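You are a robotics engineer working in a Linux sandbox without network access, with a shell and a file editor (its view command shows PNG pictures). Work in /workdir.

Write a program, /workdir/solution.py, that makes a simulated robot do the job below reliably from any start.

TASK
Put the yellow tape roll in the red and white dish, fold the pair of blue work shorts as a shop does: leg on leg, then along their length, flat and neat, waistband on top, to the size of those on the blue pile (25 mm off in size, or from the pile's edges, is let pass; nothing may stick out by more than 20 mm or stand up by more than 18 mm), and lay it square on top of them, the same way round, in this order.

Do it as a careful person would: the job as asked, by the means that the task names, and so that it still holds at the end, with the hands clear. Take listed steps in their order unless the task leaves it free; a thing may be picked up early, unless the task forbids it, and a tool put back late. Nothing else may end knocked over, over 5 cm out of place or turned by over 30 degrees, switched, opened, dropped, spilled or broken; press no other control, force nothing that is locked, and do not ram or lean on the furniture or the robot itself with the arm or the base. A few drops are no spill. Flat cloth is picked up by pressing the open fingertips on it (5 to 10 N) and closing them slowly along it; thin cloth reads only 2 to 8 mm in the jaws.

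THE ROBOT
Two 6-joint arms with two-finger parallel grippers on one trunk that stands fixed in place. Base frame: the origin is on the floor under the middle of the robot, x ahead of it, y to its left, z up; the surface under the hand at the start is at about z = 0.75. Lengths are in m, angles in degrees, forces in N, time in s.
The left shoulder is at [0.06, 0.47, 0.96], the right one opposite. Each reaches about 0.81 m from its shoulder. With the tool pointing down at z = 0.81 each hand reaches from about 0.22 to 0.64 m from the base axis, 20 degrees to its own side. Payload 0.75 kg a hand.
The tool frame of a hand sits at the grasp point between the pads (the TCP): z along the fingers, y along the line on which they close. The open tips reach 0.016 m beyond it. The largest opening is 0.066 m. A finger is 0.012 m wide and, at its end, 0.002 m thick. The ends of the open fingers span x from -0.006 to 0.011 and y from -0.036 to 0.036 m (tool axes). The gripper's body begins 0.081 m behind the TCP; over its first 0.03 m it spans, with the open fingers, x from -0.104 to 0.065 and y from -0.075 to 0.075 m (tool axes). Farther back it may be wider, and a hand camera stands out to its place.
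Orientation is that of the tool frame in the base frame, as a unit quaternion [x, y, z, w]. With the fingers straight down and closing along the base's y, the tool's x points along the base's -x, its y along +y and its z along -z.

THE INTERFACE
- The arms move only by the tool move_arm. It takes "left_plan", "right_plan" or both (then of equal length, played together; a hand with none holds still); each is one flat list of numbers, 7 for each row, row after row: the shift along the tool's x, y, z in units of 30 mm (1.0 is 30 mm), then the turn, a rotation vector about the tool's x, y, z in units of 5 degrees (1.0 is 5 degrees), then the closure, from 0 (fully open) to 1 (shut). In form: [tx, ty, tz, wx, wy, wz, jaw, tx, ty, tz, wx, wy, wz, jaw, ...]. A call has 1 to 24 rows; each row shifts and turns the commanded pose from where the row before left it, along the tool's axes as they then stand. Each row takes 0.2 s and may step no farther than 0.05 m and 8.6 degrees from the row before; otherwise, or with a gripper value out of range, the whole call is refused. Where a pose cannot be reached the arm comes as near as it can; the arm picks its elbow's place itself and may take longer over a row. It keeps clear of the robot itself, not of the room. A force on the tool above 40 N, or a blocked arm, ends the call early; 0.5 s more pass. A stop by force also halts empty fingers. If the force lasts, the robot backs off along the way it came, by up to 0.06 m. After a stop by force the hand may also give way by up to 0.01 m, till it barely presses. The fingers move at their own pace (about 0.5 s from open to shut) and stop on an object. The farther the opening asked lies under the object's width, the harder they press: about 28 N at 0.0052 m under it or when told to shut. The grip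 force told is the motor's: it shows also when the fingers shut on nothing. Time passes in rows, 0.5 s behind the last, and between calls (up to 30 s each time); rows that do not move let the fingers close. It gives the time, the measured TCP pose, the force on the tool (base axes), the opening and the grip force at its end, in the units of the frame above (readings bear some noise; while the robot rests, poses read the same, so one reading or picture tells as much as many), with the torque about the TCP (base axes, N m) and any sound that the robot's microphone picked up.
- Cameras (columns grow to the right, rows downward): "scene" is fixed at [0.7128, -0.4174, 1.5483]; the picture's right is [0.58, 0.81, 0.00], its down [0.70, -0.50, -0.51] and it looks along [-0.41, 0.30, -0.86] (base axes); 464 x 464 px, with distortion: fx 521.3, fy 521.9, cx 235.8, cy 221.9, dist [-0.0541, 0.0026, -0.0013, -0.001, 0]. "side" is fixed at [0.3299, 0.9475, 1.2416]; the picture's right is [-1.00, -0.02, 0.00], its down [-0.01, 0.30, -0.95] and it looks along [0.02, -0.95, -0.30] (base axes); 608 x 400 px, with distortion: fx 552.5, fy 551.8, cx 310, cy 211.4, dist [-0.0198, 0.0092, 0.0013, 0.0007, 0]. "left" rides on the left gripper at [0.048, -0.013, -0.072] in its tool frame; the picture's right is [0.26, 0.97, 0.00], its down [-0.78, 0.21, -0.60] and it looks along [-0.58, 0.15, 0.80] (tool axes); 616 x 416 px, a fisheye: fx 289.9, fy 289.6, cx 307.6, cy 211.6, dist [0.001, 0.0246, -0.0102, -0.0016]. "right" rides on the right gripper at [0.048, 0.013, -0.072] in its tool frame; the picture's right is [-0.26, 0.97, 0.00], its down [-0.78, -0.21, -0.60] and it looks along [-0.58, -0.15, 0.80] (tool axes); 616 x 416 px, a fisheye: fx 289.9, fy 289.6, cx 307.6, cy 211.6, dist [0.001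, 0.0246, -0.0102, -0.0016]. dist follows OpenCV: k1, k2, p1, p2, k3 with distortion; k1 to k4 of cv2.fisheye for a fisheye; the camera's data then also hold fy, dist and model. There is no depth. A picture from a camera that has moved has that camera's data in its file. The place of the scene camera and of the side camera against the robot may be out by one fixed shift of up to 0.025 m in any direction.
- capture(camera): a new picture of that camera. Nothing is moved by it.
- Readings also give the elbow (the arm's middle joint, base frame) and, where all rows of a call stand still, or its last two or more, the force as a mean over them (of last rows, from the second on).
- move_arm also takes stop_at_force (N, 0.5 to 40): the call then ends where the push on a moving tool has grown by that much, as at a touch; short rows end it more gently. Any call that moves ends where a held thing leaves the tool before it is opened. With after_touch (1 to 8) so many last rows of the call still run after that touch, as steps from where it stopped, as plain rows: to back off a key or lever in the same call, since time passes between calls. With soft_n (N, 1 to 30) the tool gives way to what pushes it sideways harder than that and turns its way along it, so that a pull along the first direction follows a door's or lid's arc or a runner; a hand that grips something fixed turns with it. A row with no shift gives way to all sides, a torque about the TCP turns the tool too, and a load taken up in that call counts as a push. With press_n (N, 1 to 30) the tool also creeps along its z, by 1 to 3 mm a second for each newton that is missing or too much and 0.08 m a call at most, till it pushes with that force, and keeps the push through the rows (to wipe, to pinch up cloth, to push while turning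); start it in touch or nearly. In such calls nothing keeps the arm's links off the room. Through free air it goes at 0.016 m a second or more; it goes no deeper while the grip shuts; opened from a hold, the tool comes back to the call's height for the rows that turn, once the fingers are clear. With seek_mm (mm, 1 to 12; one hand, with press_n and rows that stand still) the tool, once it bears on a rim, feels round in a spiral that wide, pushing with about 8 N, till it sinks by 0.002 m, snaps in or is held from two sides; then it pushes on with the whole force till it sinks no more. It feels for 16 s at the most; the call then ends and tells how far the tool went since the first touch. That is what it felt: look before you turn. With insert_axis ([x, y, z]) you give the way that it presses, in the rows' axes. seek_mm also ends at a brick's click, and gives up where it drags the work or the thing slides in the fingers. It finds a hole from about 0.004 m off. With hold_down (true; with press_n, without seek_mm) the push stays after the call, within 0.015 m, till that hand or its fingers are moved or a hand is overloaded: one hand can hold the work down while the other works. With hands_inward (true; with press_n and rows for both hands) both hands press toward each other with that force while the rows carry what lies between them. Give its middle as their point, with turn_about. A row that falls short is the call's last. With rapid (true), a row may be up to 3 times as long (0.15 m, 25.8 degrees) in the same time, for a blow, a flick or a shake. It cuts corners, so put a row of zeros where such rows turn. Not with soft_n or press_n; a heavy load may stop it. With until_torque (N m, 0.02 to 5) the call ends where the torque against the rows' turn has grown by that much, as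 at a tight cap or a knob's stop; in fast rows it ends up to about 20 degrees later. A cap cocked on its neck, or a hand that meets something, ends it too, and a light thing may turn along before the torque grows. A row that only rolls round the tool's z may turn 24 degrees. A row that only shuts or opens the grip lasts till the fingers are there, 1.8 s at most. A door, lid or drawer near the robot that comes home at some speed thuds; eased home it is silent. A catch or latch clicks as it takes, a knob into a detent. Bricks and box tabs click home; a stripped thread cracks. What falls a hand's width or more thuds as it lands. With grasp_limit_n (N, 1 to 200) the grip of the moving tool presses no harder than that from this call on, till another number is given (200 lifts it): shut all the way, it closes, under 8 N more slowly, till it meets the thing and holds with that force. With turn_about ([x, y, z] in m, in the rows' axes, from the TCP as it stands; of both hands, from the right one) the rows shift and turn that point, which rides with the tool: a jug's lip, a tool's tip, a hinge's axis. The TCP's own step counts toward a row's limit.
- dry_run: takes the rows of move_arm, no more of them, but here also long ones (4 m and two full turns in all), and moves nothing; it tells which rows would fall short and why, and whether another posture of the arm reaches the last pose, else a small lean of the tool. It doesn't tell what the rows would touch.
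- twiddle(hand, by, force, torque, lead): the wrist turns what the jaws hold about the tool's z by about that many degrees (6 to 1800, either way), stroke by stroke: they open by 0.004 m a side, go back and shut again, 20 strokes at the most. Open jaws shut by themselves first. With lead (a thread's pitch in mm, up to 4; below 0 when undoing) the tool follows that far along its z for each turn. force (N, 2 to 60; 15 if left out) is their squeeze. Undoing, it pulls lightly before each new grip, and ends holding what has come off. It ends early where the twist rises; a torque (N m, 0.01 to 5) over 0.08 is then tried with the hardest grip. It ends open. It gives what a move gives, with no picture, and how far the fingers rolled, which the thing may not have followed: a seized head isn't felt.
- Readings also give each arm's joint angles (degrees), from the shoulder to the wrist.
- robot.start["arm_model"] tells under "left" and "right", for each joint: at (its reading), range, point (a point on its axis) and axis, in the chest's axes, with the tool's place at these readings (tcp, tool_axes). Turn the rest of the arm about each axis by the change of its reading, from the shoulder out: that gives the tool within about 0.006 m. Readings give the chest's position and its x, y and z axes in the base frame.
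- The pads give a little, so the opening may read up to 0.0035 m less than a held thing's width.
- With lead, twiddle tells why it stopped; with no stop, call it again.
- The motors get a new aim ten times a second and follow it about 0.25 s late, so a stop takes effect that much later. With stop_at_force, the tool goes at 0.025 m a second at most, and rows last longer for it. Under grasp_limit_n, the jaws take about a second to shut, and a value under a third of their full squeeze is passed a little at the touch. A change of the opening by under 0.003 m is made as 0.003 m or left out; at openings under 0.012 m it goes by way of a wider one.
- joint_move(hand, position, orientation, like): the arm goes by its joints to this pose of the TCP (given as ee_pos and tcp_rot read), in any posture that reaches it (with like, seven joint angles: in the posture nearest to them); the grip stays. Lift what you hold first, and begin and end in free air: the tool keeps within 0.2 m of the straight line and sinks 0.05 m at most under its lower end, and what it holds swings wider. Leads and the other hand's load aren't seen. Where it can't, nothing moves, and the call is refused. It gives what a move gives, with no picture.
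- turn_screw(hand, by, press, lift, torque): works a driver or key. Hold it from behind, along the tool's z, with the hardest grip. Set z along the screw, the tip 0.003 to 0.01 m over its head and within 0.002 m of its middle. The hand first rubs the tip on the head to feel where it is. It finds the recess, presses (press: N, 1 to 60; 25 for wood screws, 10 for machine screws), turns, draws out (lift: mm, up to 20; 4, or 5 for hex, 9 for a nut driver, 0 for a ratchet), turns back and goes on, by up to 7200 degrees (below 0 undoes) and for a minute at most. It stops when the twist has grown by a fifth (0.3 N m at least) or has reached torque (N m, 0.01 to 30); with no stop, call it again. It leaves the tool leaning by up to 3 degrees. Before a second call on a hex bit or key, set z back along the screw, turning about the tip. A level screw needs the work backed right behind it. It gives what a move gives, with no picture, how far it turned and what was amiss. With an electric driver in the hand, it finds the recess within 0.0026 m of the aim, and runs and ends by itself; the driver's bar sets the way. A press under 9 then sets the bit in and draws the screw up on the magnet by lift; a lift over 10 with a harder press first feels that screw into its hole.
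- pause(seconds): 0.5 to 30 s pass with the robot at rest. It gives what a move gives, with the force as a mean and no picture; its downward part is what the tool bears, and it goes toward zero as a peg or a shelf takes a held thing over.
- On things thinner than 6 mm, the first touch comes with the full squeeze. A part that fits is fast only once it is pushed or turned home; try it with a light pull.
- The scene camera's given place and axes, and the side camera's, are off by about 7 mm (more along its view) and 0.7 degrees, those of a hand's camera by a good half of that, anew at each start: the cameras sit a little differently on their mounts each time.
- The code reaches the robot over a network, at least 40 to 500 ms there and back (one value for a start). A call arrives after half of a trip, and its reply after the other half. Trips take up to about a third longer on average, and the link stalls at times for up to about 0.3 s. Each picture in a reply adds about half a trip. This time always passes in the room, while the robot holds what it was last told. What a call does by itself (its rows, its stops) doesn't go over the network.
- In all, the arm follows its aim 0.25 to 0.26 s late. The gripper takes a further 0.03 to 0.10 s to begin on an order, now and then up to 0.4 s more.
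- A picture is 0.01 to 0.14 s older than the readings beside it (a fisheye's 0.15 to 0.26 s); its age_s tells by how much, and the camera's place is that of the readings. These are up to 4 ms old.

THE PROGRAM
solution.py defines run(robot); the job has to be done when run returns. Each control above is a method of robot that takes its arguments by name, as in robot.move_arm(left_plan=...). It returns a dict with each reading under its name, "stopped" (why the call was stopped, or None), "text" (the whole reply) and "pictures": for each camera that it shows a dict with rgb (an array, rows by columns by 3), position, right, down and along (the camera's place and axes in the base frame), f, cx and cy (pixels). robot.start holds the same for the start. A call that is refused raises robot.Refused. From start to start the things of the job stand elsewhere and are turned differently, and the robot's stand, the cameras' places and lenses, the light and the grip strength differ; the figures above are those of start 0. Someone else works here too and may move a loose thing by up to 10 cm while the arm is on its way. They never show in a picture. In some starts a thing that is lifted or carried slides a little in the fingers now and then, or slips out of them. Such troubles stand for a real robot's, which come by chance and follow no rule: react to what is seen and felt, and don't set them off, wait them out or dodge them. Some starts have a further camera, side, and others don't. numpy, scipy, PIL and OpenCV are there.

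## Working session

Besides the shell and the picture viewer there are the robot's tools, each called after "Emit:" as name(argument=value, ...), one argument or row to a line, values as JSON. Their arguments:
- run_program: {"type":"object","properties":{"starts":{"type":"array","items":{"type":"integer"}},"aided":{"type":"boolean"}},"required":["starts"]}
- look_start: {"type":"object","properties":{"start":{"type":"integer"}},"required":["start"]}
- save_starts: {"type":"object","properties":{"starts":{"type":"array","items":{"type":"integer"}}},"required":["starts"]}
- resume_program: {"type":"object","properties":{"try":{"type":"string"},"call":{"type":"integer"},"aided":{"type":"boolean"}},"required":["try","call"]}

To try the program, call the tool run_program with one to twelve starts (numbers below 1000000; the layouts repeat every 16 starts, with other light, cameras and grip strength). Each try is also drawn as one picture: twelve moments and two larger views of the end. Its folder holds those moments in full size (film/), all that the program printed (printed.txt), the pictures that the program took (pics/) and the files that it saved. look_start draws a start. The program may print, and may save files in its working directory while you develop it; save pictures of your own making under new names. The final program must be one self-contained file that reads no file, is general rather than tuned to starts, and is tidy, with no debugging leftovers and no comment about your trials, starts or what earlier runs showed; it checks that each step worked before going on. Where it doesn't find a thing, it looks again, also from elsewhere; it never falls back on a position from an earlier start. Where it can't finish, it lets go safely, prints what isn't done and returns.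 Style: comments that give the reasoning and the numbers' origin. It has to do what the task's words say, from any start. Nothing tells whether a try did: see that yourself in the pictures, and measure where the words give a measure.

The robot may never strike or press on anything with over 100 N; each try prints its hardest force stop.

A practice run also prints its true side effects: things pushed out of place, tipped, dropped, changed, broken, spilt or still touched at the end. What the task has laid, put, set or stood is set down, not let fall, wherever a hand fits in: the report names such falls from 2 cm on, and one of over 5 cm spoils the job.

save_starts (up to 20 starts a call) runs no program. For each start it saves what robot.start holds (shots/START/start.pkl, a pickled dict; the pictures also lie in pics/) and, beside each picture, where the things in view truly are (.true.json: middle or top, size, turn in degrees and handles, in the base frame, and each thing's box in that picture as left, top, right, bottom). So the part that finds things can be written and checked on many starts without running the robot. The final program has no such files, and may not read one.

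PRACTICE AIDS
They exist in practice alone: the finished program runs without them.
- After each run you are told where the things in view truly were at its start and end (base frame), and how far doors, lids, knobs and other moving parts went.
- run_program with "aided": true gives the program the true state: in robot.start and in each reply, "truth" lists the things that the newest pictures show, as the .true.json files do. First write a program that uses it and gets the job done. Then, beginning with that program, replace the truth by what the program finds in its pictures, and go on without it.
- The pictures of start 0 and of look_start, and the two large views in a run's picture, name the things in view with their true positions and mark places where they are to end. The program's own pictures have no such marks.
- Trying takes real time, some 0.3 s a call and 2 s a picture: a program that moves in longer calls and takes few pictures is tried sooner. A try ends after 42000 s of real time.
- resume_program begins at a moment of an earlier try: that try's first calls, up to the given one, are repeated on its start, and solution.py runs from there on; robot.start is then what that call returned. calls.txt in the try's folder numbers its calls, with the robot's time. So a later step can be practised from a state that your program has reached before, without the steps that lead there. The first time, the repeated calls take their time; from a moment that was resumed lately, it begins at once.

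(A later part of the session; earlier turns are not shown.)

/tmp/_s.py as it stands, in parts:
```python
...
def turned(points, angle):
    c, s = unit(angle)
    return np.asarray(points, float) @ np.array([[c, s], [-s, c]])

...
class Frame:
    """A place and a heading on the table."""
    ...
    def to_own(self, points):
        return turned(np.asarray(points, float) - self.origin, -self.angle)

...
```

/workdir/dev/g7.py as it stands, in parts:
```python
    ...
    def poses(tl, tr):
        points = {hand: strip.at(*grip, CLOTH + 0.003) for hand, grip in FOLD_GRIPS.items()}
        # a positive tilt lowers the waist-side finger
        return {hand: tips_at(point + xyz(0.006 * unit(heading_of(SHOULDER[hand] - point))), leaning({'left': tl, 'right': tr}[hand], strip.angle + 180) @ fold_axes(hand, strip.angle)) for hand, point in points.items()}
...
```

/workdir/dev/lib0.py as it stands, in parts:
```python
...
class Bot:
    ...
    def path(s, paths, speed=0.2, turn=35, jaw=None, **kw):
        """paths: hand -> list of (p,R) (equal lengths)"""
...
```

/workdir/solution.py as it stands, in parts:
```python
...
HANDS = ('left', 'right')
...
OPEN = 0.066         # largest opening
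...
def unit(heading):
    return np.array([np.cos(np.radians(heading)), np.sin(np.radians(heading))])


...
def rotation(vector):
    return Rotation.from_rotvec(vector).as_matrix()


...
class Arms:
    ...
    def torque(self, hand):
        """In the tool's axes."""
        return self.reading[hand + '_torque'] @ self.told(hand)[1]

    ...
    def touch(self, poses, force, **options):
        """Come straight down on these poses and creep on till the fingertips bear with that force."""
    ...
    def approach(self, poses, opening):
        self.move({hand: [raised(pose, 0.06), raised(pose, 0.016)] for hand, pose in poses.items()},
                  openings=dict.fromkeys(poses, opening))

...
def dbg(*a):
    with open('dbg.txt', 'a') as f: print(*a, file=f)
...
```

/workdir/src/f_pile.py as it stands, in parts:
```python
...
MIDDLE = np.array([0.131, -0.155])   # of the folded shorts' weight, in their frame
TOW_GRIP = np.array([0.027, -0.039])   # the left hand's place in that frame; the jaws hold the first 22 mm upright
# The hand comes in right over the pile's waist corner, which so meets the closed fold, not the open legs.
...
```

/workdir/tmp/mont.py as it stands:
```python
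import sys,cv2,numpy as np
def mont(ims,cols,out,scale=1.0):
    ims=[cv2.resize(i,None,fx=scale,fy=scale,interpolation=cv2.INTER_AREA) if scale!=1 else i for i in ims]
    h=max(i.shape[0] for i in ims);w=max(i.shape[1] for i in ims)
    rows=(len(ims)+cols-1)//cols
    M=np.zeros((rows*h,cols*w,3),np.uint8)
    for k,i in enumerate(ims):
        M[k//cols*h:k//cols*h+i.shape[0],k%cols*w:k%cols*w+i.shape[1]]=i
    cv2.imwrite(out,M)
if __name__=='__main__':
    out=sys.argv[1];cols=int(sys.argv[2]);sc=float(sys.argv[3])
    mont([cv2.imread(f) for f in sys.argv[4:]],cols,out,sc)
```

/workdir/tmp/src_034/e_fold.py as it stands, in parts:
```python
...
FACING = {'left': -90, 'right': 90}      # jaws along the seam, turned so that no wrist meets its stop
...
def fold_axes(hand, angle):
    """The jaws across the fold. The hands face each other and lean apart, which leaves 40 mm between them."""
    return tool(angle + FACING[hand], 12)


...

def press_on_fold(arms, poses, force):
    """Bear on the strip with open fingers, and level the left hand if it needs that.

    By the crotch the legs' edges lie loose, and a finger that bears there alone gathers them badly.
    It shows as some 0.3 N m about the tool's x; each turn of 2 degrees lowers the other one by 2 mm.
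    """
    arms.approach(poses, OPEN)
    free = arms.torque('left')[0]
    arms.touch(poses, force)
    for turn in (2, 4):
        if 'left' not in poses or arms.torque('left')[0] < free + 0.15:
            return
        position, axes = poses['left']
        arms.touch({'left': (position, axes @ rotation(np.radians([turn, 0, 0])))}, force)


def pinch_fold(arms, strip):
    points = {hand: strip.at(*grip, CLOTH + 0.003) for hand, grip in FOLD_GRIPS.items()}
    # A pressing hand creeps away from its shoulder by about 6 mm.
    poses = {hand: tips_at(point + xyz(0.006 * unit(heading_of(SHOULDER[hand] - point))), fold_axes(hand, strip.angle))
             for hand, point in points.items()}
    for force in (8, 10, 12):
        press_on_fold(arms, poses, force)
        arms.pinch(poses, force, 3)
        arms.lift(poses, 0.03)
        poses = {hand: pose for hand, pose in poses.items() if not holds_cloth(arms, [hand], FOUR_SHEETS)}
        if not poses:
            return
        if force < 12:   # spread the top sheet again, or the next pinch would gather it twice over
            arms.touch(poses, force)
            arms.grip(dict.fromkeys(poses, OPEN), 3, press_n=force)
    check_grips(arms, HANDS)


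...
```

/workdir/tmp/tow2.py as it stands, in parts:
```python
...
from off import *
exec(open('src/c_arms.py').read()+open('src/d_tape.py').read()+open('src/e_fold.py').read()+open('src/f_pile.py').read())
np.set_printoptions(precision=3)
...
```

View /workdir/tmp/m.png

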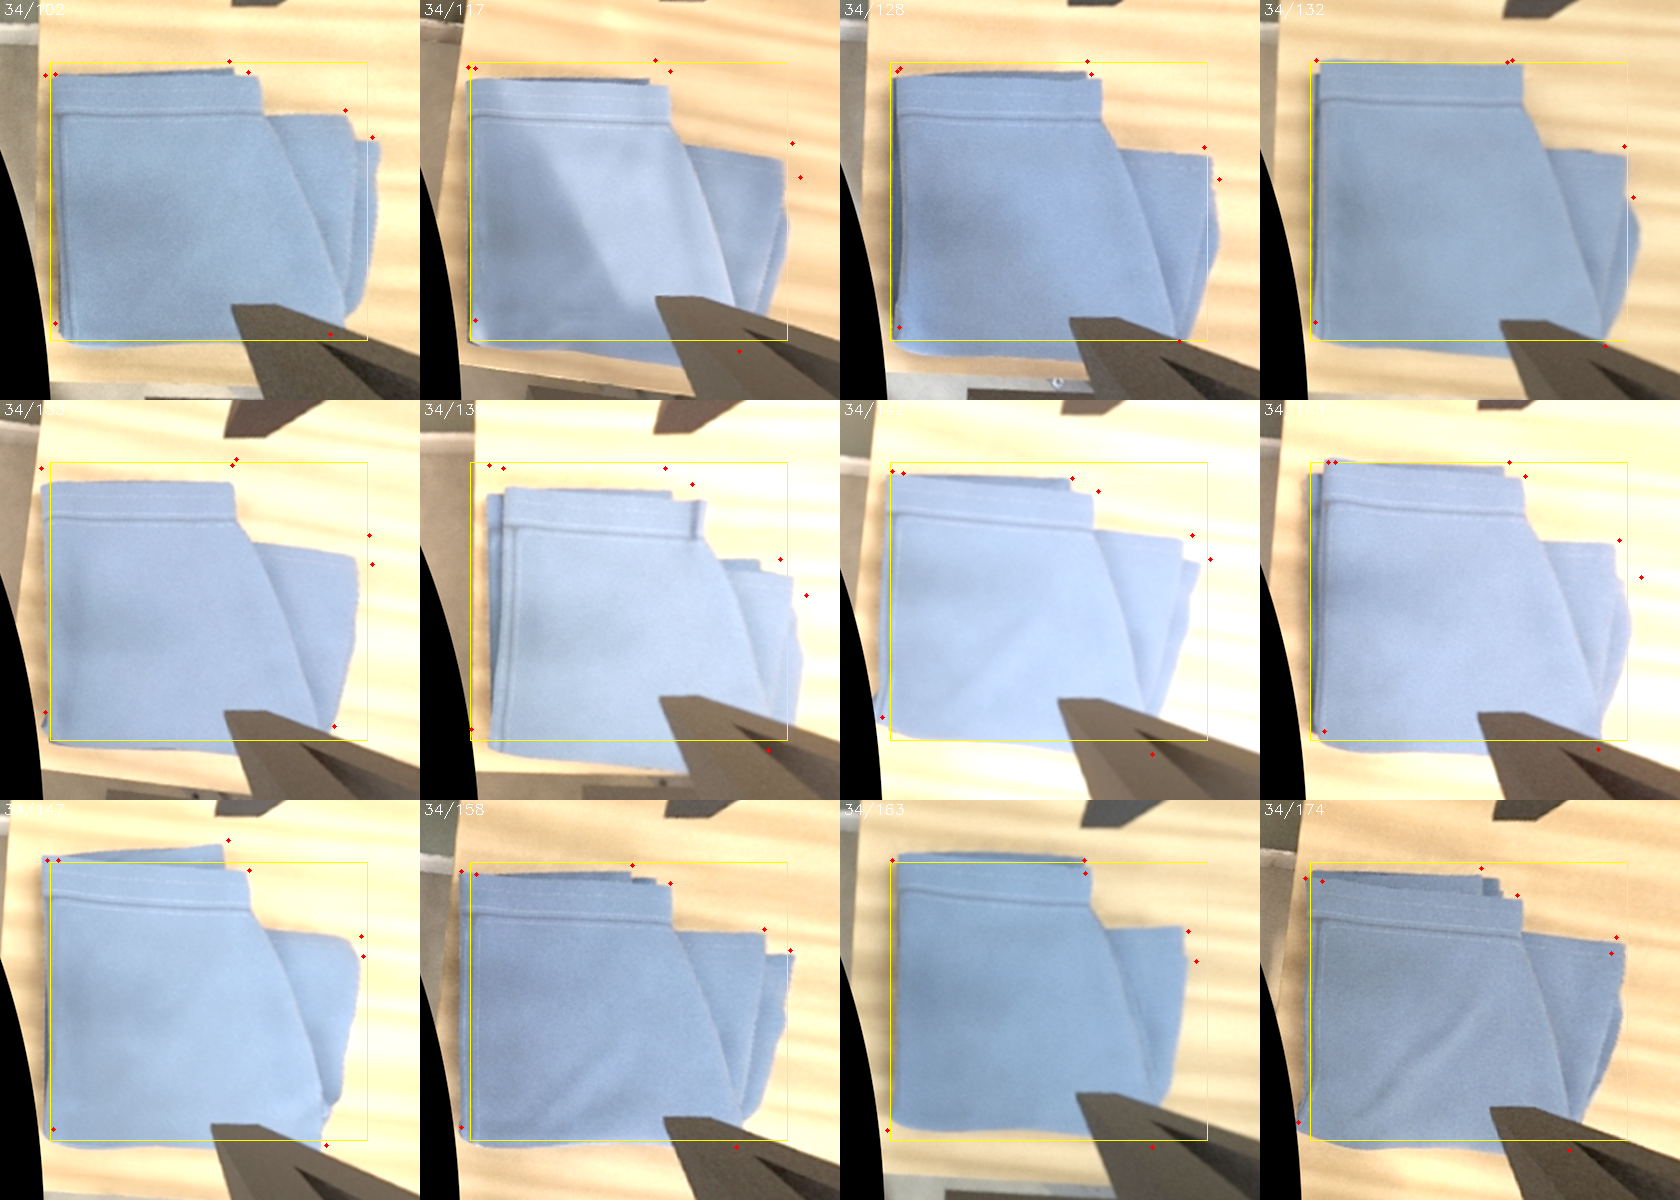

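```bash
cd /workdir; python3 - <<'E'
def sub(f,a,b):
    s=open(f).read(); assert s.count(a)==1,(f,a,s.count(a)); open(f,'w').write(s.replace(a,b))
e,p='src/e_fold.py','src/f_pile.py'
s=open(e).read(); a=s[s.index('def press_on_fold'):s.index('def pinch_fold')]
sub(e,a,'''def press_on_fold(arms, poses, force):
    """Bear on the strip with open fingers, and level the first of these hands if it needs that.

    A finger that bears alone on the legs' side gathers the cloth badly, most of all by the crotch,
    where their edges lie loose. That shows as some 0.3 N m about the tool's x, and a turn of
    2 degrees lowers the other finger by 2 mm.
    """
    hand, (position, axes) = next(iter(poses.items()))
    sense = -np.sign(FACING[hand])
    arms.approach(poses, OPEN)
    free = arms.torque(hand)[0]
    arms.touch(poses, force)
    for turn in (2, 3.5):
        if sense * (arms.torque(hand)[0] - free) < 0.15:
            return
        arms.touch({hand: (position, axes @ rotation(np.radians([sense * turn, 0, 0])))}, force)


''')
sub(p,'TOW_GRIP = np.array([0.027, -0.039])','TOW_GRIP = np.array([0.027, -0.036])')
E
cat src/d_tape.py; dev/build.sh; python3 - <<'E'
import numpy as np
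exec(open('/workdir/solution.py').read())
for hand in HANDS:
    ax=fold_axes(hand,52)@rotation(np.radians([-np.sign(FACING[hand])*2,0,0])); y=ax[:,1]*np.sign(ax[:2,1]@unit(52)); print(hand,'waist-side finger dz per 33 mm: %.1f'%(33*y[2]))
E
python3 dev/mock.py 0 7 2>&1 | grep -v "hands\|platform" | tail; python3 -m pyflakes solution.py 2>&1 | head; awk 'length>130' solution.py | wc -l; wc -l solution.py
```

```text
# ---------------------------------------------------------------- looking round

PILE_VIEW = (np.array([0.38, 0.56, 1.13]), tool(-90))


def level_view(view):
    """Fit the spread shorts in one view, which tells the camera's tilt; give their frame and the length seen."""
    anywhere = Frame((0.26, 0), 0)   # in front of the robot, the hem nearer than the waistband
    doubt = view.doubt
    found = fit_shape([view], SHORTS, search_shape([view], SHORTS, anywhere, 0.2, 24), slack=(0.15, 20), first=0.06)
    view.doubt = doubt   # the same edges are to be fitted once more
    return found


def survey(arms, left, right):
    """Find the spread shorts from both sides, and by them each camera's error."""
    for scale in np.array([(1, 1, 1), (1, 0.7, 1), (1, 0.5, 1)]):
        arms.move({'left': [(left * scale, tool(-90))], 'right': [(right * scale, tool(90))]},
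                  openings=dict.fromkeys(HANDS, OPEN))
        views = [arms.look(hand) for hand in HANDS]
        # Hands twisted against each other see the shorts 0.1 m apart, too far for one fit to begin with.
        (one, other), seen = zip(*map(level_view, views))
        if min(seen) > 0.8:   # a third of the outline
            break
    else:
        raise Failed('the shorts are not to be seen lying spread out')
    shorts, _ = fit_shape(views, SHORTS, Frame((one.origin + other.origin) / 2, (one.angle + other.angle) / 2), first=0.05)
    scene = arms.look('scene')
    if fit_shape([scene], SHORTS, shorts, slack=(0.001, 0.1))[1] > 0.6:
        views.append(scene)
    for view in views:
        arms.learn(view)
    return shorts


def find_pile(arms):
    """The pile stands beside the shorts, where only the left hand gets."""
    for aside in ((0, 0, 0), (0.08, 0, 0), (0, -0.12, 0)):
        arms.move({'left': [(PILE_VIEW[0] + aside, PILE_VIEW[1])]}, openings={'left': OPEN})
        views = [arms.look('left')]
        pile, seen = fit_shape(views, PILE, search_shape(views, PILE, Frame((0.28, 0.66), 0), 0.15, 24))
        if seen > 0.45:
            return pile
    raise Failed('the pile is not to be seen')


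# ---------------------------------------------------------------- the tape roll

TAPE_GRIP = TABLE + 0.008   # the fingertips' height, a little under the middle of the roll
TAPE_OPENING = 0.042        # puts one finger in the middle of the hole
TAPE_RELEASE = 0.021        # 3.5 mm on each side of the roll's wall


def over(place, height):
    """The right hand's pose with its fingertips at that height, astride the far wall of a roll there.

    The roll is only 4 mm narrower than the open jaws, so it is taken by its wall. The jaws close
    along x, which keeps them off the shorts beside it.
    """
    point = xyz(np.add(place, (np.mean(TAPE_RADII), 0)), height)
    return tips_at(point, reaching('right', point + TIP * UP, tool(90))[1])


def locate(arms, finder, name, near, reach):
    """Look for a thing from here, then with the fixed camera, then from higher up and from aside."""
    place = finder(arms.look('right'), near, reach)
    if place is None:
        place = finder(arms.look('scene'), near, reach)
    for aside in ((0, -0.04), (-0.06, -0.1), (0.08, 0.04)):
        if place is None:
            spot = np.maximum(np.add(near, aside), (0.27, -0.52))
            arms.move({'right': [raised(arms.pose('right'), 0.02), over(spot, 0.97)]})
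            place = finder(arms.look('right'), near, max(reach, 0.25))
    if place is None:
        raise Failed(f'the {name} is not to be seen')
    return place


def holds_tape(arms):
    return 0.008 < arms.width('right') < 0.02   # the wall is 14 mm thick


def pick_tape(arms, tape):
    """Come down on the roll, looking again each time, since it may be moved meanwhile."""
    hover = TABLE + 0.05
    for height in (hover + 0.05, hover, hover, hover, hover):
        arms.move({'right': [over(tape, height)]}, openings={'right': TAPE_OPENING})
        tape = locate(arms, find_tape, 'tape roll', tape, 0.13)
        if np.linalg.norm(over(tape, hover)[0] - arms.place('right')) < 0.016:
            break
    arms.move({'right': [over(tape, TABLE + 0.032)]})
    arms.settle({'right': over(tape, TABLE + 0.032)}, 0.003)
    grasp = over(tape, TAPE_GRIP)
    arms.move({'right': [grasp]}, touching=True, stop_at_force=15)
    too_high = arms.place('right')[2] - grasp[0][2]
    if too_high > 0.007:   # a finger has come down on the roll
        return False
    if too_high < -0.003:   # tips so low would meet the dish before the roll does
        arms.settle({'right': grasp}, 0.003)
    arms.shut(['right'])
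    return holds_tape(arms)


def set_tape_down(arms, dish):
    """Carry the roll just over the dish's rim and set it on the dish's floor."""
    under_tips = arms.place('right')[2] - TIP - TABLE
    height = DISH_RIM + 0.013 + under_tips
    arms.move({'right': [raised(arms.pose('right'), DISH_RIM + 0.013 - TABLE)]}, speed=0.12)
    for _ in range(4):
        if not holds_tape(arms):
            return
        arms.move({'right': [over(dish, height)]}, speed=0.15)
        dish = locate(arms, find_dish, 'dish', dish, 0.13)
        if np.linalg.norm(over(dish, height)[0] - arms.place('right')) < 0.025:
            break
    floor = DISH_FLOOR + under_tips
    arms.move({'right': [over(dish, height), over(dish, floor + 0.013)]}, speed=0.12)
    arms.move({'right': [over(dish, floor - 0.002)]}, touching=True, stop_at_force=10)
    # The dish's wall rises right beside the roll, so the hand gives way as the outer finger opens.
    arms.move({'right': [over(dish - (0.003, 0), floor + 0.003)]}, openings={'right': TAPE_RELEASE}, touching=True)


def put_tape_in_dish(arms):
    middle = np.array([0.42, -0.38])   # of the free part of the table to the right of the shorts
    arms.move({'right': [over(middle - (0.02, 0.04), 1.0)]})
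    tape = locate(arms, find_tape, 'tape roll', middle, 0.3)
    dish = locate(arms, find_dish, 'dish', middle, 0.3)
    for _ in range(5):
        if pick_tape(arms, tape):
            set_tape_down(arms, dish)
        arms.move({'right': [raised(arms.pose('right'), 0.06), over(dish + (0.04, -0.03), 0.96)]},
                  openings={'right': max(arms.opening['right'], TAPE_RELEASE)})
        dish = locate(arms, find_dish, 'dish', dish, 0.15)
        tape = locate(arms, find_tape, 'tape roll', dish, 0.35)
        if np.linalg.norm(tape - dish) < DISH_RADIUS - TAPE_RADII[1]:
            return
    raise Failed('the tape roll did not get into the dish')

left waist-side finger dz per 33 mm: -1.1
right waist-side finger dz per 33 mm: -1.1
Not done: laying them square on the pile. Reason: cloth shows beyond the edges of the pile.
0 179s; Not done: laying them square on the pile. Reason: cloth shows beyond the edges of the pile.
7 179s; 
python3.13: No module named pyflakes
1
1246 solution.py
```

```bash
cd /workdir; awk 'length>130{print FILENAME": "FNR": "length}' src/*.py; grep -c "practice only\|truth\|dbg(" solution.py; rm -rf tmp/src_035; cp -r src tmp/src_035; cp solution.py tmp/solution_035.py
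```

```text
src/e_fold.py: 122: 134
0
```

Emit:
run_program(
  starts=[104,105,106,107,114,118,125,129,140,144,151,190],
)

```text
start 104: the program ran to its end; ended at 177 s after 136 calls; force stops 0; side effects: none; picture: runs/035_start104/film.png
truly, at the start (base frame, m): yellow tape roll middle [0.447, -0.381, 0.759], turned -121.0 degrees; pocket dish top [0.267, -0.413, 0.758], turned -102.0 degrees; pair of blue work shorts middle [0.461, 0.02, 0.753], its own corners (two of the hem, then the upper outer ends) [[0.223, 0.337, 0.756], [0.223, -0.297, 0.756], [0.703, -0.178, 0.757], [0.702, 0.215, 0.761]], the middle of its top edge [0.703, 0.02, 0.752], 100% lying open; red and white dish middle [0.267, -0.413, 0.767], turned -102.0 degrees
truly, at the end (base frame, m): yellow tape roll middle [0.258, -0.415, 0.767], turned -114.0 degrees; pair of blue work shorts middle [0.384, 0.565, 0.79], its own corners (two of the hem, then the upper outer ends) [[0.433, 0.383, 0.784], [0.463, 0.402, 0.787], [0.545, 0.503, 0.786], [0.529, 0.503, 0.797]], the middle of its top edge [0.54, 0.697, 0.791], 32% lying open; folded pair of blue work shorts middle [0.403, 0.534, 0.774], turned -88.0 degrees; folded pair of blue work shorts middle [0.415, 0.515, 0.758], turned -94.0 degrees
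The tape roll is in the dish and the shorts lie folded on the pile.

start 105: the program ran to its end; ended at 202 s after 136 calls; force stops 0; side effects: none; picture: runs/035_start105/film.png
truly, at the start (base frame, m): yellow tape roll middle [0.459, -0.309, 0.759], turned -74.0 degrees; pocket dish top [0.3, -0.409, 0.758], turned -96.0 degrees; pair of blue work shorts middle [0.461, 0.02, 0.753], its own corners (two of the hem, then the upper outer ends) [[0.223, 0.337, 0.756], [0.223, -0.297, 0.756], [0.703, -0.178, 0.757], [0.702, 0.214, 0.761]], the middle of its top edge [0.703, 0.02, 0.752], 100% lying open; red and white dish middle [0.3, -0.409, 0.767], turned -96.0 degrees
truly, at the end (base frame, m): yellow tape roll middle [0.297, -0.412, 0.767], turned -73.0 degrees; pocket dish top [0.3, -0.409, 0.758], turned -96.0 degrees; pair of blue work shorts middle [0.344, 0.566, 0.79], its own corners (two of the hem, then the upper outer ends) [[0.402, 0.392, 0.783], [0.418, 0.39, 0.787], [0.501, 0.509, 0.787], [0.487, 0.51, 0.797]], the middle of its top edge [0.497, 0.702, 0.787], 32% lying open; folded pair of blue work shorts middle [0.362, 0.539, 0.774], turned -89.0 degrees; folded pair of blue work shorts middle [0.356, 0.532, 0.758], turned -92.0 degrees; red and white dish middle [0.3, -0.409, 0.767], turned -96.0 degrees
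The tape roll is in the dish and the shorts lie folded on the pile.

start 106: the program ran to its end; ended at 220 s after 135 calls; force stops 0; side effects: none; picture: runs/035_start106/film.png
truly, at the start (base frame, m): yellow tape roll middle [0.472, -0.365, 0.759], turned -118.0 degrees; pocket dish top [0.277, -0.418, 0.758], turned -84.0 degrees; pair of blue work shorts middle [0.461, 0.02, 0.753], its own corners (two of the hem, then the upper outer ends) [[0.223, 0.337, 0.756], [0.223, -0.297, 0.756], [0.703, -0.178, 0.757], [0.702, 0.215, 0.761]], the middle of its top edge [0.703, 0.02, 0.752], 100% lying open; red and white dish middle [0.277, -0.418, 0.767], turned -84.0 degrees
truly, at the end (base frame, m): yellow tape roll middle [0.272, -0.42, 0.767], turned -117.0 degrees; pocket dish top [0.277, -0.418, 0.758], turned -84.0 degrees; pair of blue work shorts middle [0.453, 0.538, 0.791], its own corners (two of the hem, then the upper outer ends) [[0.511, 0.362, 0.783], [0.541, 0.366, 0.78], [0.599, 0.467, 0.787], [0.575, 0.468, 0.8]], the middle of its top edge [0.604, 0.659, 0.798], 31% lying open; folded pair of blue work shorts middle [0.463, 0.52, 0.774], turned -90.0 degrees; folded pair of blue work shorts middle [0.457, 0.514, 0.758], turned -92.0 degrees
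The tape roll is in the dish and the shorts lie folded on the pile.

start 107: the program ran to its end; ended at 194 s after 138 calls; force stops 0; side effects: none; picture: runs/035_start107/film.png
truly, at the start (base frame, m): yellow tape roll middle [0.499, -0.321, 0.759], turned -73.0 degrees; pocket dish top [0.301, -0.389, 0.758], turned -126.0 degrees; pair of blue work shorts middle [0.461, 0.02, 0.753], its own corners (two of the hem, then the upper outer ends) [[0.223, 0.337, 0.756], [0.223, -0.297, 0.756], [0.703, -0.178, 0.757], [0.702, 0.214, 0.761]], the middle of its top edge [0.703, 0.02, 0.752], 100% lying open; red and white dish middle [0.301, -0.389, 0.767], turned -126.0 degrees
truly, at the end (base frame, m): yellow tape roll middle [0.292, -0.394, 0.767], turned -64.0 degrees; pocket dish top [0.301, -0.389, 0.758], turned -126.0 degrees; pair of blue work shorts middle [0.437, 0.555, 0.79], its own corners (two of the hem, then the upper outer ends) [[0.481, 0.369, 0.788], [0.509, 0.381, 0.786], [0.595, 0.497, 0.785], [0.576, 0.49, 0.793]], the middle of its top edge [0.594, 0.68, 0.794], 33% lying open; folded pair of blue work shorts middle [0.454, 0.536, 0.774], turned -94.0 degrees; folded pair of blue work shorts middle [0.448, 0.53, 0.758], turned -96.0 degrees; red and white dish middle [0.301, -0.389, 0.767], turned -126.0 degrees
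The tape roll is in the dish and the shorts lie folded on the pile.

start 114: the program ran to its end; ended at 206 s after 148 calls; force stops 0; side effects: none; picture: runs/035_start114/film.png
truly, at the start (base frame, m): yellow tape roll middle [0.426, -0.334, 0.759], turned -81.0 degrees; pocket dish top [0.293, -0.393, 0.758], turned -81.0 degrees; pair of blue work shorts middle [0.461, 0.02, 0.753], its own corners (two of the hem, then the upper outer ends) [[0.223, 0.337, 0.756], [0.223, -0.297, 0.756], [0.703, -0.178, 0.757], [0.702, 0.214, 0.761]], the middle of its top edge [0.703, 0.02, 0.752], 100% lying open; red and white dish middle [0.293, -0.393, 0.767], turned -81.0 degrees
truly, at the end (base frame, m): yellow tape roll middle [0.287, -0.394, 0.767], turned -79.0 degrees; pocket dish top [0.293, -0.393, 0.758], turned -81.0 degrees; pair of blue work shorts middle [0.35, 0.537, 0.79], its own corners (two of the hem, then the upper outer ends) [[0.408, 0.376, 0.784], [0.442, 0.372, 0.787], [0.522, 0.483, 0.787], [0.497, 0.492, 0.803]], the middle of its top edge [0.499, 0.678, 0.787], 33% lying open; folded pair of blue work shorts middle [0.372, 0.513, 0.774], turned -86.0 degrees; folded pair of blue work shorts middle [0.367, 0.506, 0.758], turned -88.0 degrees; red and white dish middle [0.293, -0.393, 0.767], turned -81.0 degrees
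The tape roll is in the dish and the shorts lie folded on the pile.

start 118: the program ran to its end; ended at 200 s after 139 calls; force stops 0; side effects: none; picture: runs/035_start118/film.png
truly, at the start (base frame, m): yellow tape roll middle [0.515, -0.305, 0.759], turned -96.0 degrees; pocket dish top [0.28, -0.403, 0.758], turned -98.0 degrees; pair of blue work shorts middle [0.461, 0.02, 0.753], its own corners (two of the hem, then the upper outer ends) [[0.223, 0.337, 0.756], [0.223, -0.297, 0.756], [0.703, -0.178, 0.757], [0.702, 0.215, 0.761]], the middle of its top edge [0.703, 0.02, 0.752], 100% lying open; red and white dish middle [0.28, -0.403, 0.767], turned -98.0 degrees
truly, at the end (base frame, m): yellow tape roll middle [0.273, -0.41, 0.767], turned -99.0 degrees; pocket dish top [0.28, -0.403, 0.758], turned -98.0 degrees; pair of blue work shorts middle [0.32, 0.589, 0.79], its own corners (two of the hem, then the upper outer ends) [[0.381, 0.41, 0.796], [0.424, 0.441, 0.788], [0.476, 0.545, 0.785], [0.461, 0.522, 0.794]], the middle of its top edge [0.462, 0.716, 0.798], 32% lying open; folded pair of blue work shorts middle [0.342, 0.557, 0.774], turned -84.0 degrees; folded pair of blue work shorts middle [0.363, 0.537, 0.758], turned -91.0 degrees
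The tape roll is in the dish and the shorts lie folded on the pile.

start 125: the program ran to its end; ended at 209 s after 136 calls; force stops 0; side effects: none; picture: runs/035_start125/film.png
truly, at the start (base frame, m): yellow tape roll middle [0.482, -0.406, 0.759], turned -99.0 degrees; pocket dish top [0.315, -0.411, 0.758], turned -88.0 degrees; pair of blue work shorts middle [0.461, 0.02, 0.753], its own corners (two of the hem, then the upper outer ends) [[0.223, 0.337, 0.756], [0.223, -0.297, 0.756], [0.703, -0.178, 0.757], [0.702, 0.215, 0.761]], the middle of its top edge [0.703, 0.02, 0.752], 100% lying open; red and white dish middle [0.315, -0.411, 0.767], turned -88.0 degrees
truly, at the end (base frame, m): yellow tape roll middle [0.312, -0.411, 0.767], turned -88.0 degrees; pocket dish top [0.315, -0.411, 0.758], turned -88.0 degrees; pair of blue work shorts middle [0.335, 0.572, 0.79], its own corners (two of the hem, then the upper outer ends) [[0.406, 0.397, 0.788], [0.435, 0.417, 0.786], [0.49, 0.526, 0.786], [0.485, 0.519, 0.796]], the middle of its top edge [0.478, 0.713, 0.798], 32% lying open; folded pair of blue work shorts middle [0.356, 0.545, 0.774], turned -83.0 degrees; folded pair of blue work shorts middle [0.375, 0.524, 0.758], turned -90.0 degrees; red and white dish middle [0.315, -0.411, 0.767], turned -88.0 degrees
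The tape roll is in the dish and the shorts lie folded on the pile.

start 129: the program ran to its end; ended at 235 s after 135 calls; force stops 0; side effects: none; picture: runs/035_start129/film.png
truly, at the start (base frame, m): yellow tape roll middle [0.492, -0.317, 0.759], turned -62.0 degrees; pocket dish top [0.304, -0.387, 0.758], turned -103.0 degrees; pair of blue work shorts middle [0.461, 0.02, 0.753], its own corners (two of the hem, then the upper outer ends) [[0.223, 0.337, 0.756], [0.223, -0.297, 0.756], [0.703, -0.178, 0.757], [0.702, 0.215, 0.761]], the middle of its top edge [0.703, 0.02, 0.752], 100% lying open; red and white dish middle [0.304, -0.387, 0.767], turned -103.0 degrees
truly, at the end (base frame, m): yellow tape roll middle [0.298, -0.387, 0.767], turned -63.0 degrees; pocket dish top [0.304, -0.387, 0.758], turned -103.0 degrees; pair of blue work shorts middle [0.379, 0.539, 0.79], its own corners (two of the hem, then the upper outer ends) [[0.446, 0.362, 0.781], [0.474, 0.39, 0.782], [0.535, 0.488, 0.784], [0.524, 0.474, 0.791]], the middle of its top edge [0.528, 0.667, 0.793], 32% lying open; folded pair of blue work shorts middle [0.389, 0.516, 0.774], turned -90.0 degrees; folded pair of blue work shorts middle [0.384, 0.51, 0.758], turned -93.0 degrees; red and white dish middle [0.304, -0.387, 0.767], turned -103.0 degrees
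The tape roll is in the dish and the shorts lie folded on the pile.

start 140: the program ran to its end; ended at 212 s after 153 calls; force stops 0; side effects: none; picture: runs/035_start140/film.png
truly, at the start (base frame, m): yellow tape roll middle [0.495, -0.333, 0.759], turned -98.0 degrees; pocket dish top [0.279, -0.415, 0.758], turned -112.0 degrees; pair of blue work shorts middle [0.461, 0.02, 0.753], its own corners (two of the hem, then the upper outer ends) [[0.223, 0.337, 0.756], [0.223, -0.297, 0.756], [0.703, -0.178, 0.757], [0.702, 0.215, 0.761]], the middle of its top edge [0.703, 0.02, 0.752], 100% lying open; red and white dish middle [0.279, -0.415, 0.767], turned -112.0 degrees
truly, at the end (base frame, m): yellow tape roll middle [0.273, -0.419, 0.767], turned -101.0 degrees; pocket dish top [0.279, -0.415, 0.758], turned -112.0 degrees; pair of blue work shorts middle [0.362, 0.539, 0.79], its own corners (two of the hem, then the upper outer ends) [[0.421, 0.354, 0.782], [0.459, 0.387, 0.787], [0.51, 0.483, 0.784], [0.511, 0.471, 0.795]], the middle of its top edge [0.513, 0.665, 0.793], 32% lying open; folded pair of blue work shorts middle [0.376, 0.515, 0.774], turned -90.0 degrees; folded pair of blue work shorts middle [0.371, 0.509, 0.758], turned -93.0 degrees
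The tape roll is in the dish and the shorts lie folded on the pile.

start 144: the program ran to its end; ended at 199 s after 141 calls; force stops 0; side effects: none; picture: runs/035_start144/film.png
truly, at the start (base frame, m): yellow tape roll middle [0.468, -0.373, 0.759], turned -129.0 degrees; pocket dish top [0.302, -0.403, 0.758], turned -93.0 degrees; pair of blue work shorts middle [0.461, 0.02, 0.753], its own corners (two of the hem, then the upper outer ends) [[0.223, 0.337, 0.756], [0.223, -0.297, 0.756], [0.703, -0.178, 0.757], [0.702, 0.215, 0.761]], the middle of its top edge [0.703, 0.02, 0.752], 100% lying open; red and white dish middle [0.302, -0.403, 0.767], turned -93.0 degrees
truly, at the end (base frame, m): yellow tape roll middle [0.295, -0.406, 0.767], turned -120.0 degrees; pocket dish top [0.302, -0.403, 0.758], turned -93.0 degrees; pair of blue work shorts middle [0.339, 0.556, 0.79], its own corners (two of the hem, then the upper outer ends) [[0.387, 0.371, 0.776], [0.411, 0.382, 0.793], [0.498, 0.506, 0.785], [0.486, 0.504, 0.797]], the middle of its top edge [0.483, 0.699, 0.791], 32% lying open; folded pair of blue work shorts middle [0.358, 0.531, 0.774], turned -88.0 degrees; folded pair of blue work shorts middle [0.352, 0.524, 0.758], turned -91.0 degrees; red and white dish middle [0.302, -0.403, 0.767], turned -93.0 degrees
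The tape roll is in the dish and the shorts lie folded on the pile.

start 151: the program ran to its end; ended at 234 s after 137 calls; force stops 0; side effects: none; picture: runs/035_start151/film.png
truly, at the start (base frame, m): yellow tape roll middle [0.46, -0.39, 0.759], turned -86.0 degrees; pocket dish top [0.28, -0.411, 0.758], turned -102.0 degrees; pair of blue work shorts middle [0.461, 0.02, 0.753], its own corners (two of the hem, then the upper outer ends) [[0.223, 0.337, 0.756], [0.223, -0.297, 0.756], [0.703, -0.178, 0.757], [0.702, 0.215, 0.761]], the middle of its top edge [0.703, 0.02, 0.752], 100% lying open; red and white dish middle [0.28, -0.411, 0.767], turned -102.0 degrees
truly, at the end (base frame, m): yellow tape roll middle [0.276, -0.413, 0.767], turned -82.0 degrees; pocket dish top [0.28, -0.411, 0.758], turned -102.0 degrees; pair of blue work shorts middle [0.331, 0.567, 0.79], its own corners (two of the hem, then the upper outer ends) [[0.368, 0.382, 0.78], [0.409, 0.399, 0.791], [0.49, 0.517, 0.785], [0.482, 0.507, 0.794]], the middle of its top edge [0.485, 0.701, 0.801], 32% lying open; folded pair of blue work shorts middle [0.351, 0.548, 0.774], turned -89.0 degrees; folded pair of blue work shorts middle [0.347, 0.541, 0.758], turned -92.0 degrees
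The tape roll is in the dish and the shorts lie folded on the pile.

start 190: the program ran to its end; ended at 196 s after 150 calls; force stops 0; side effects: none; picture: runs/035_start190/film.png
truly, at the start (base frame, m): yellow tape roll middle [0.553, -0.302, 0.759], turned -74.0 degrees; pocket dish top [0.286, -0.391, 0.758], turned -97.0 degrees; pair of blue work shorts middle [0.461, 0.02, 0.753], its own corners (two of the hem, then the upper outer ends) [[0.223, 0.337, 0.756], [0.223, -0.297, 0.756], [0.703, -0.178, 0.757], [0.702, 0.215, 0.761]], the middle of its top edge [0.703, 0.02, 0.752], 100% lying open; red and white dish middle [0.286, -0.391, 0.767], turned -97.0 degrees
truly, at the end (base frame, m): yellow tape roll middle [0.279, -0.394, 0.767], turned -80.0 degrees; pocket dish top [0.286, -0.391, 0.758], turned -97.0 degrees; pair of blue work shorts middle [0.47, 0.567, 0.79], its own corners (two of the hem, then the upper outer ends) [[0.53, 0.369, 0.788], [0.564, 0.399, 0.788], [0.622, 0.537, 0.785], [0.615, 0.512, 0.79]], the middle of its top edge [0.607, 0.706, 0.799], 33% lying open; folded pair of blue work shorts middle [0.489, 0.53, 0.774], turned -84.0 degrees; folded pair of blue work shorts middle [0.485, 0.524, 0.758], turned -87.0 degrees; red and white dish middle [0.286, -0.391, 0.767], turned -97.0 degrees
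The tape roll is in the dish and the shorts lie folded on the pile.
```

```bash
cd /workdir; ls runs/035_start118 runs/035_start118/pics | tr '\n' ' ' | cut -c1-900; echo; cat > tmp/ev35.py <<'E'
import sys; sys.path.insert(0,'dev'); sys.path.insert(0,'tmp')
from off import *
mm=lambda a:np.round(np.array(a)*1000).astype(int).tolist()
P0=[(0.358,0.531,-88),(0.389,0.516,-90),(0.372,0.513,-86),(0.395,0.512,-87),(0.386,0.521,-89),(0.364,0.53,-84),(0.373,0.54,-89),(0.353,0.547,-89),(0.421,0.521,-91),(0.362,0.539,-89),(0.463,0.52,-90),(0.454,0.536,-94),(0.376,0.515,-90),(0.385,0.527,-88),(0.49,0.53,-84),(0.442,0.519,-85)]
fr=lambda p:Frame(np.array(p[:2])+turned([-0.139,0.1585],p[2]+90),p[2]+90)
# start: middle, hemL, hemR, waistR, waistL, neck, top pair
D={104:[(0.384,0.565,0.79),(0.433,0.383,0.784),(0.463,0.402,0.787),(0.545,0.503,0.786),(0.529,0.503,0.797),(0.54,0.697,0.791),(0.403,0.534,-88)],
105:[(0.344,0.566,0.79),(0.402,0.392,0.783),(0.418,0.39,0.787),(0.501,0.509,0.787),(0.487,0.51,0.797),(0.497,0.702,0.787),(0.362,0.539,-89)],
106:[(0.453,0.538,0.791),(0.511,0.362,0.783),(0.541,0.366,0.78),(0.599,0.467,0.787),(0.575,0.468,0.8),(0.604,0.659,0.798),(0.463,0.52,-90)],
107:[(0.437,0.555,0.79),(0.481,0.369,0.788),(0.509,0.381,0.786),(0.595,0.497,0.785),(0.576,0.49,0.793),(0.594,0.68,0.794),(0.454,0.536,-94)],
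114:[(0.35,0.537,0.79),(0.408,0.376,0.784),(0.442,0.372,0.787),(0.522,0.483,0.787),(0.497,0.492,0.803),(0.499,0.678,0.787),(0.372,0.513,-86)],
118:[(0.32,0.589,0.79),(0.381,0.41,0.796),(0.424,0.441,0.788),(0.476,0.545,0.785),(0.461,0.522,0.794),(0.462,0.716,0.798),(0.342,0.557,-84)],
125:[(0.335,0.572,0.79),(0.406,0.397,0.788),(0.435,0.417,0.786),(0.49,0.526,0.786),(0.485,0.519,0.796),(0.478,0.713,0.798),(0.356,0.545,-83)],
129:[(0.379,0.539,0.79),(0.446,0.362,0.781),(0.474,0.39,0.782),(0.535,0.488,0.784),(0.524,0.474,0.791),(0.528,0.667,0.793),(0.389,0.516,-90)],
140:[(0.362,0.539,0.79),(0.421,0.354,0.782),(0.459,0.387,0.787),(0.51,0.483,0.784),(0.511,0.471,0.795),(0.513,0.665,0.793),(0.376,0.515,-90)],
144:[(0.339,0.556,0.79),(0.387,0.371,0.776),(0.411,0.382,0.793),(0.498,0.506,0.785),(0.486,0.504,0.797),(0.483,0.699,0.791),(0.358,0.531,-88)],
151:[(0.331,0.567,0.79),(0.368,0.382,0.78),(0.409,0.399,0.791),(0.49,0.517,0.785),(0.482,0.507,0.794),(0.485,0.701,0.801),(0.351,0.548,-89)],
190:[(0.47,0.567,0.79),(0.53,0.369,0.788),(0.564,0.399,0.788),(0.622,0.537,0.785),(0.615,0.512,0.79),(0.607,0.706,0.799),(0.489,0.53,-84)]}
def report(D):
    for s,d in D.items():
        p=fr(d[-1]); own=lambda q:mm(np.r_[p.to_own(q[:2]),q[2]-0.782])
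        print(s,'L%d'%(s%16),'drag',mm(np.linalg.norm(np.subtract(d[-1][:2],P0[s%16][:2]))),'mid',own(d[0])[:2],'hem',own(d[1]),own(d[2]),'waist',own(d[3]),own(d[4]),'neck',own(d[5]))
if __name__=='__main__': report(D)
E
python3 tmp/ev35.py; python3 - <<'E'
import sys,glob; sys.path.insert(0,'/workdir/tmp')
import cv2
from mont import mont
ims=[]
for s in (104,118,125):
    R=sorted(glob.glob(f'/workdir/runs/035_start{s}/pics/*_right.png')); Lf=sorted(glob.glob(f'/workdir/runs/035_start{s}/pics/*_left.png'))
    for f in (R[-1],Lf[-2],Lf[-1]):
        im=cv2.imread(f)[::-1,::-1].copy(); cv2.putText(im,'%d %s'%(s,f.split('/')[-1]),(3,20),0,0.6,(255,255,255),2); ims.append(im)
mont(ims,3,'/workdir/tmp/m.png',0.85)
E
```

```text
runs/035_start118: calls.txt film film.png pics printed.txt solution.py  runs/035_start118/pics: 000_left.json 000_left.png 000_right.json 000_right.png 000_scene.json 000_scene.png 000_side.json 000_side.png 002_left.json 002_left.png 003_right.json 003_right.png 004_scene.json 004_scene.png 006_right.json 006_right.png 007_right.json 007_right.png 009_right.json 009_right.png 011_right.json 011_right.png 019_right.json 019_right.png 025_right.json 025_right.png 026_right.json 026_right.png 028_left.json 028_left.png 029_right.json 029_right.png 030_scene.json 030_scene.png 040_left.json 040_left.png 052_right.json 052_right.png 063_scene.json 063_scene.png 096_left.json 096_left.png 098_left.json 098_left.png 099_right.json 099_right.png 100_scene.json 100_scene.png 119_right.json 119_right.png 120_scene.json 120_scene.png 124_left.json 124_left.png 163_left.json 163_left.png 

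104 L8 drag 22 mid [121, -127] hem [164, -310, 2] [194, -293, 5] waist [280, -194, 4] [264, -194, 15] neck [282, 0, 9]
105 L9 drag 0 mid [121, -131] hem [176, -306, 1] [192, -308, 5] waist [277, -191, 5] [263, -190, 15] neck [277, 2, 5]
106 L10 drag 0 mid [129, -140] hem [187, -316, 1] [217, -312, -2] waist [275, -211, 5] [251, -210, 18] neck [280, -19, 16]
107 L11 drag 0 mid [121, -141] hem [178, -323, 6] [205, -309, 4] waist [282, -188, 3] [264, -196, 11] neck [269, -5, 12]
114 L2 drag 0 mid [119, -133] hem [165, -298, 2] [199, -304, 5] waist [287, -199, 5] [262, -188, 21] neck [277, -3, 5]
118 L6 drag 35 mid [120, -124] hem [162, -309, 14] [208, -282, 6] waist [271, -184, 3] [254, -206, 12] neck [275, -13, 16]
125 L13 drag 34 mid [121, -129] hem [171, -311, 6] [202, -295, 4] waist [270, -194, 4] [264, -200, 14] neck [281, -7, 16]
129 L1 drag 0 mid [129, -135] hem [196, -312, -1] [224, -284, 0] waist [285, -186, 2] [274, -200, 9] neck [278, -7, 11]
140 L12 drag 0 mid [125, -134] hem [184, -320, 0] [222, -286, 5] waist [273, -190, 2] [274, -202, 13] neck [276, -8, 11]
144 L0 drag 0 mid [121, -133] hem [162, -319, -6] [187, -309, 11] waist [278, -188, 3] [266, -190, 15] neck [270, 5, 9]
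151 L7 drag 2 mid [119, -139] hem [153, -325, -2] [194, -308, 9] waist [277, -192, 3] [269, -202, 12] neck [276, -8, 19]
190 L14 drag 1 mid [124, -120] hem [163, -323, 6] [200, -297, 6] waist [272, -165, 3] [262, -190, 8] neck [275, 4, 17]
```

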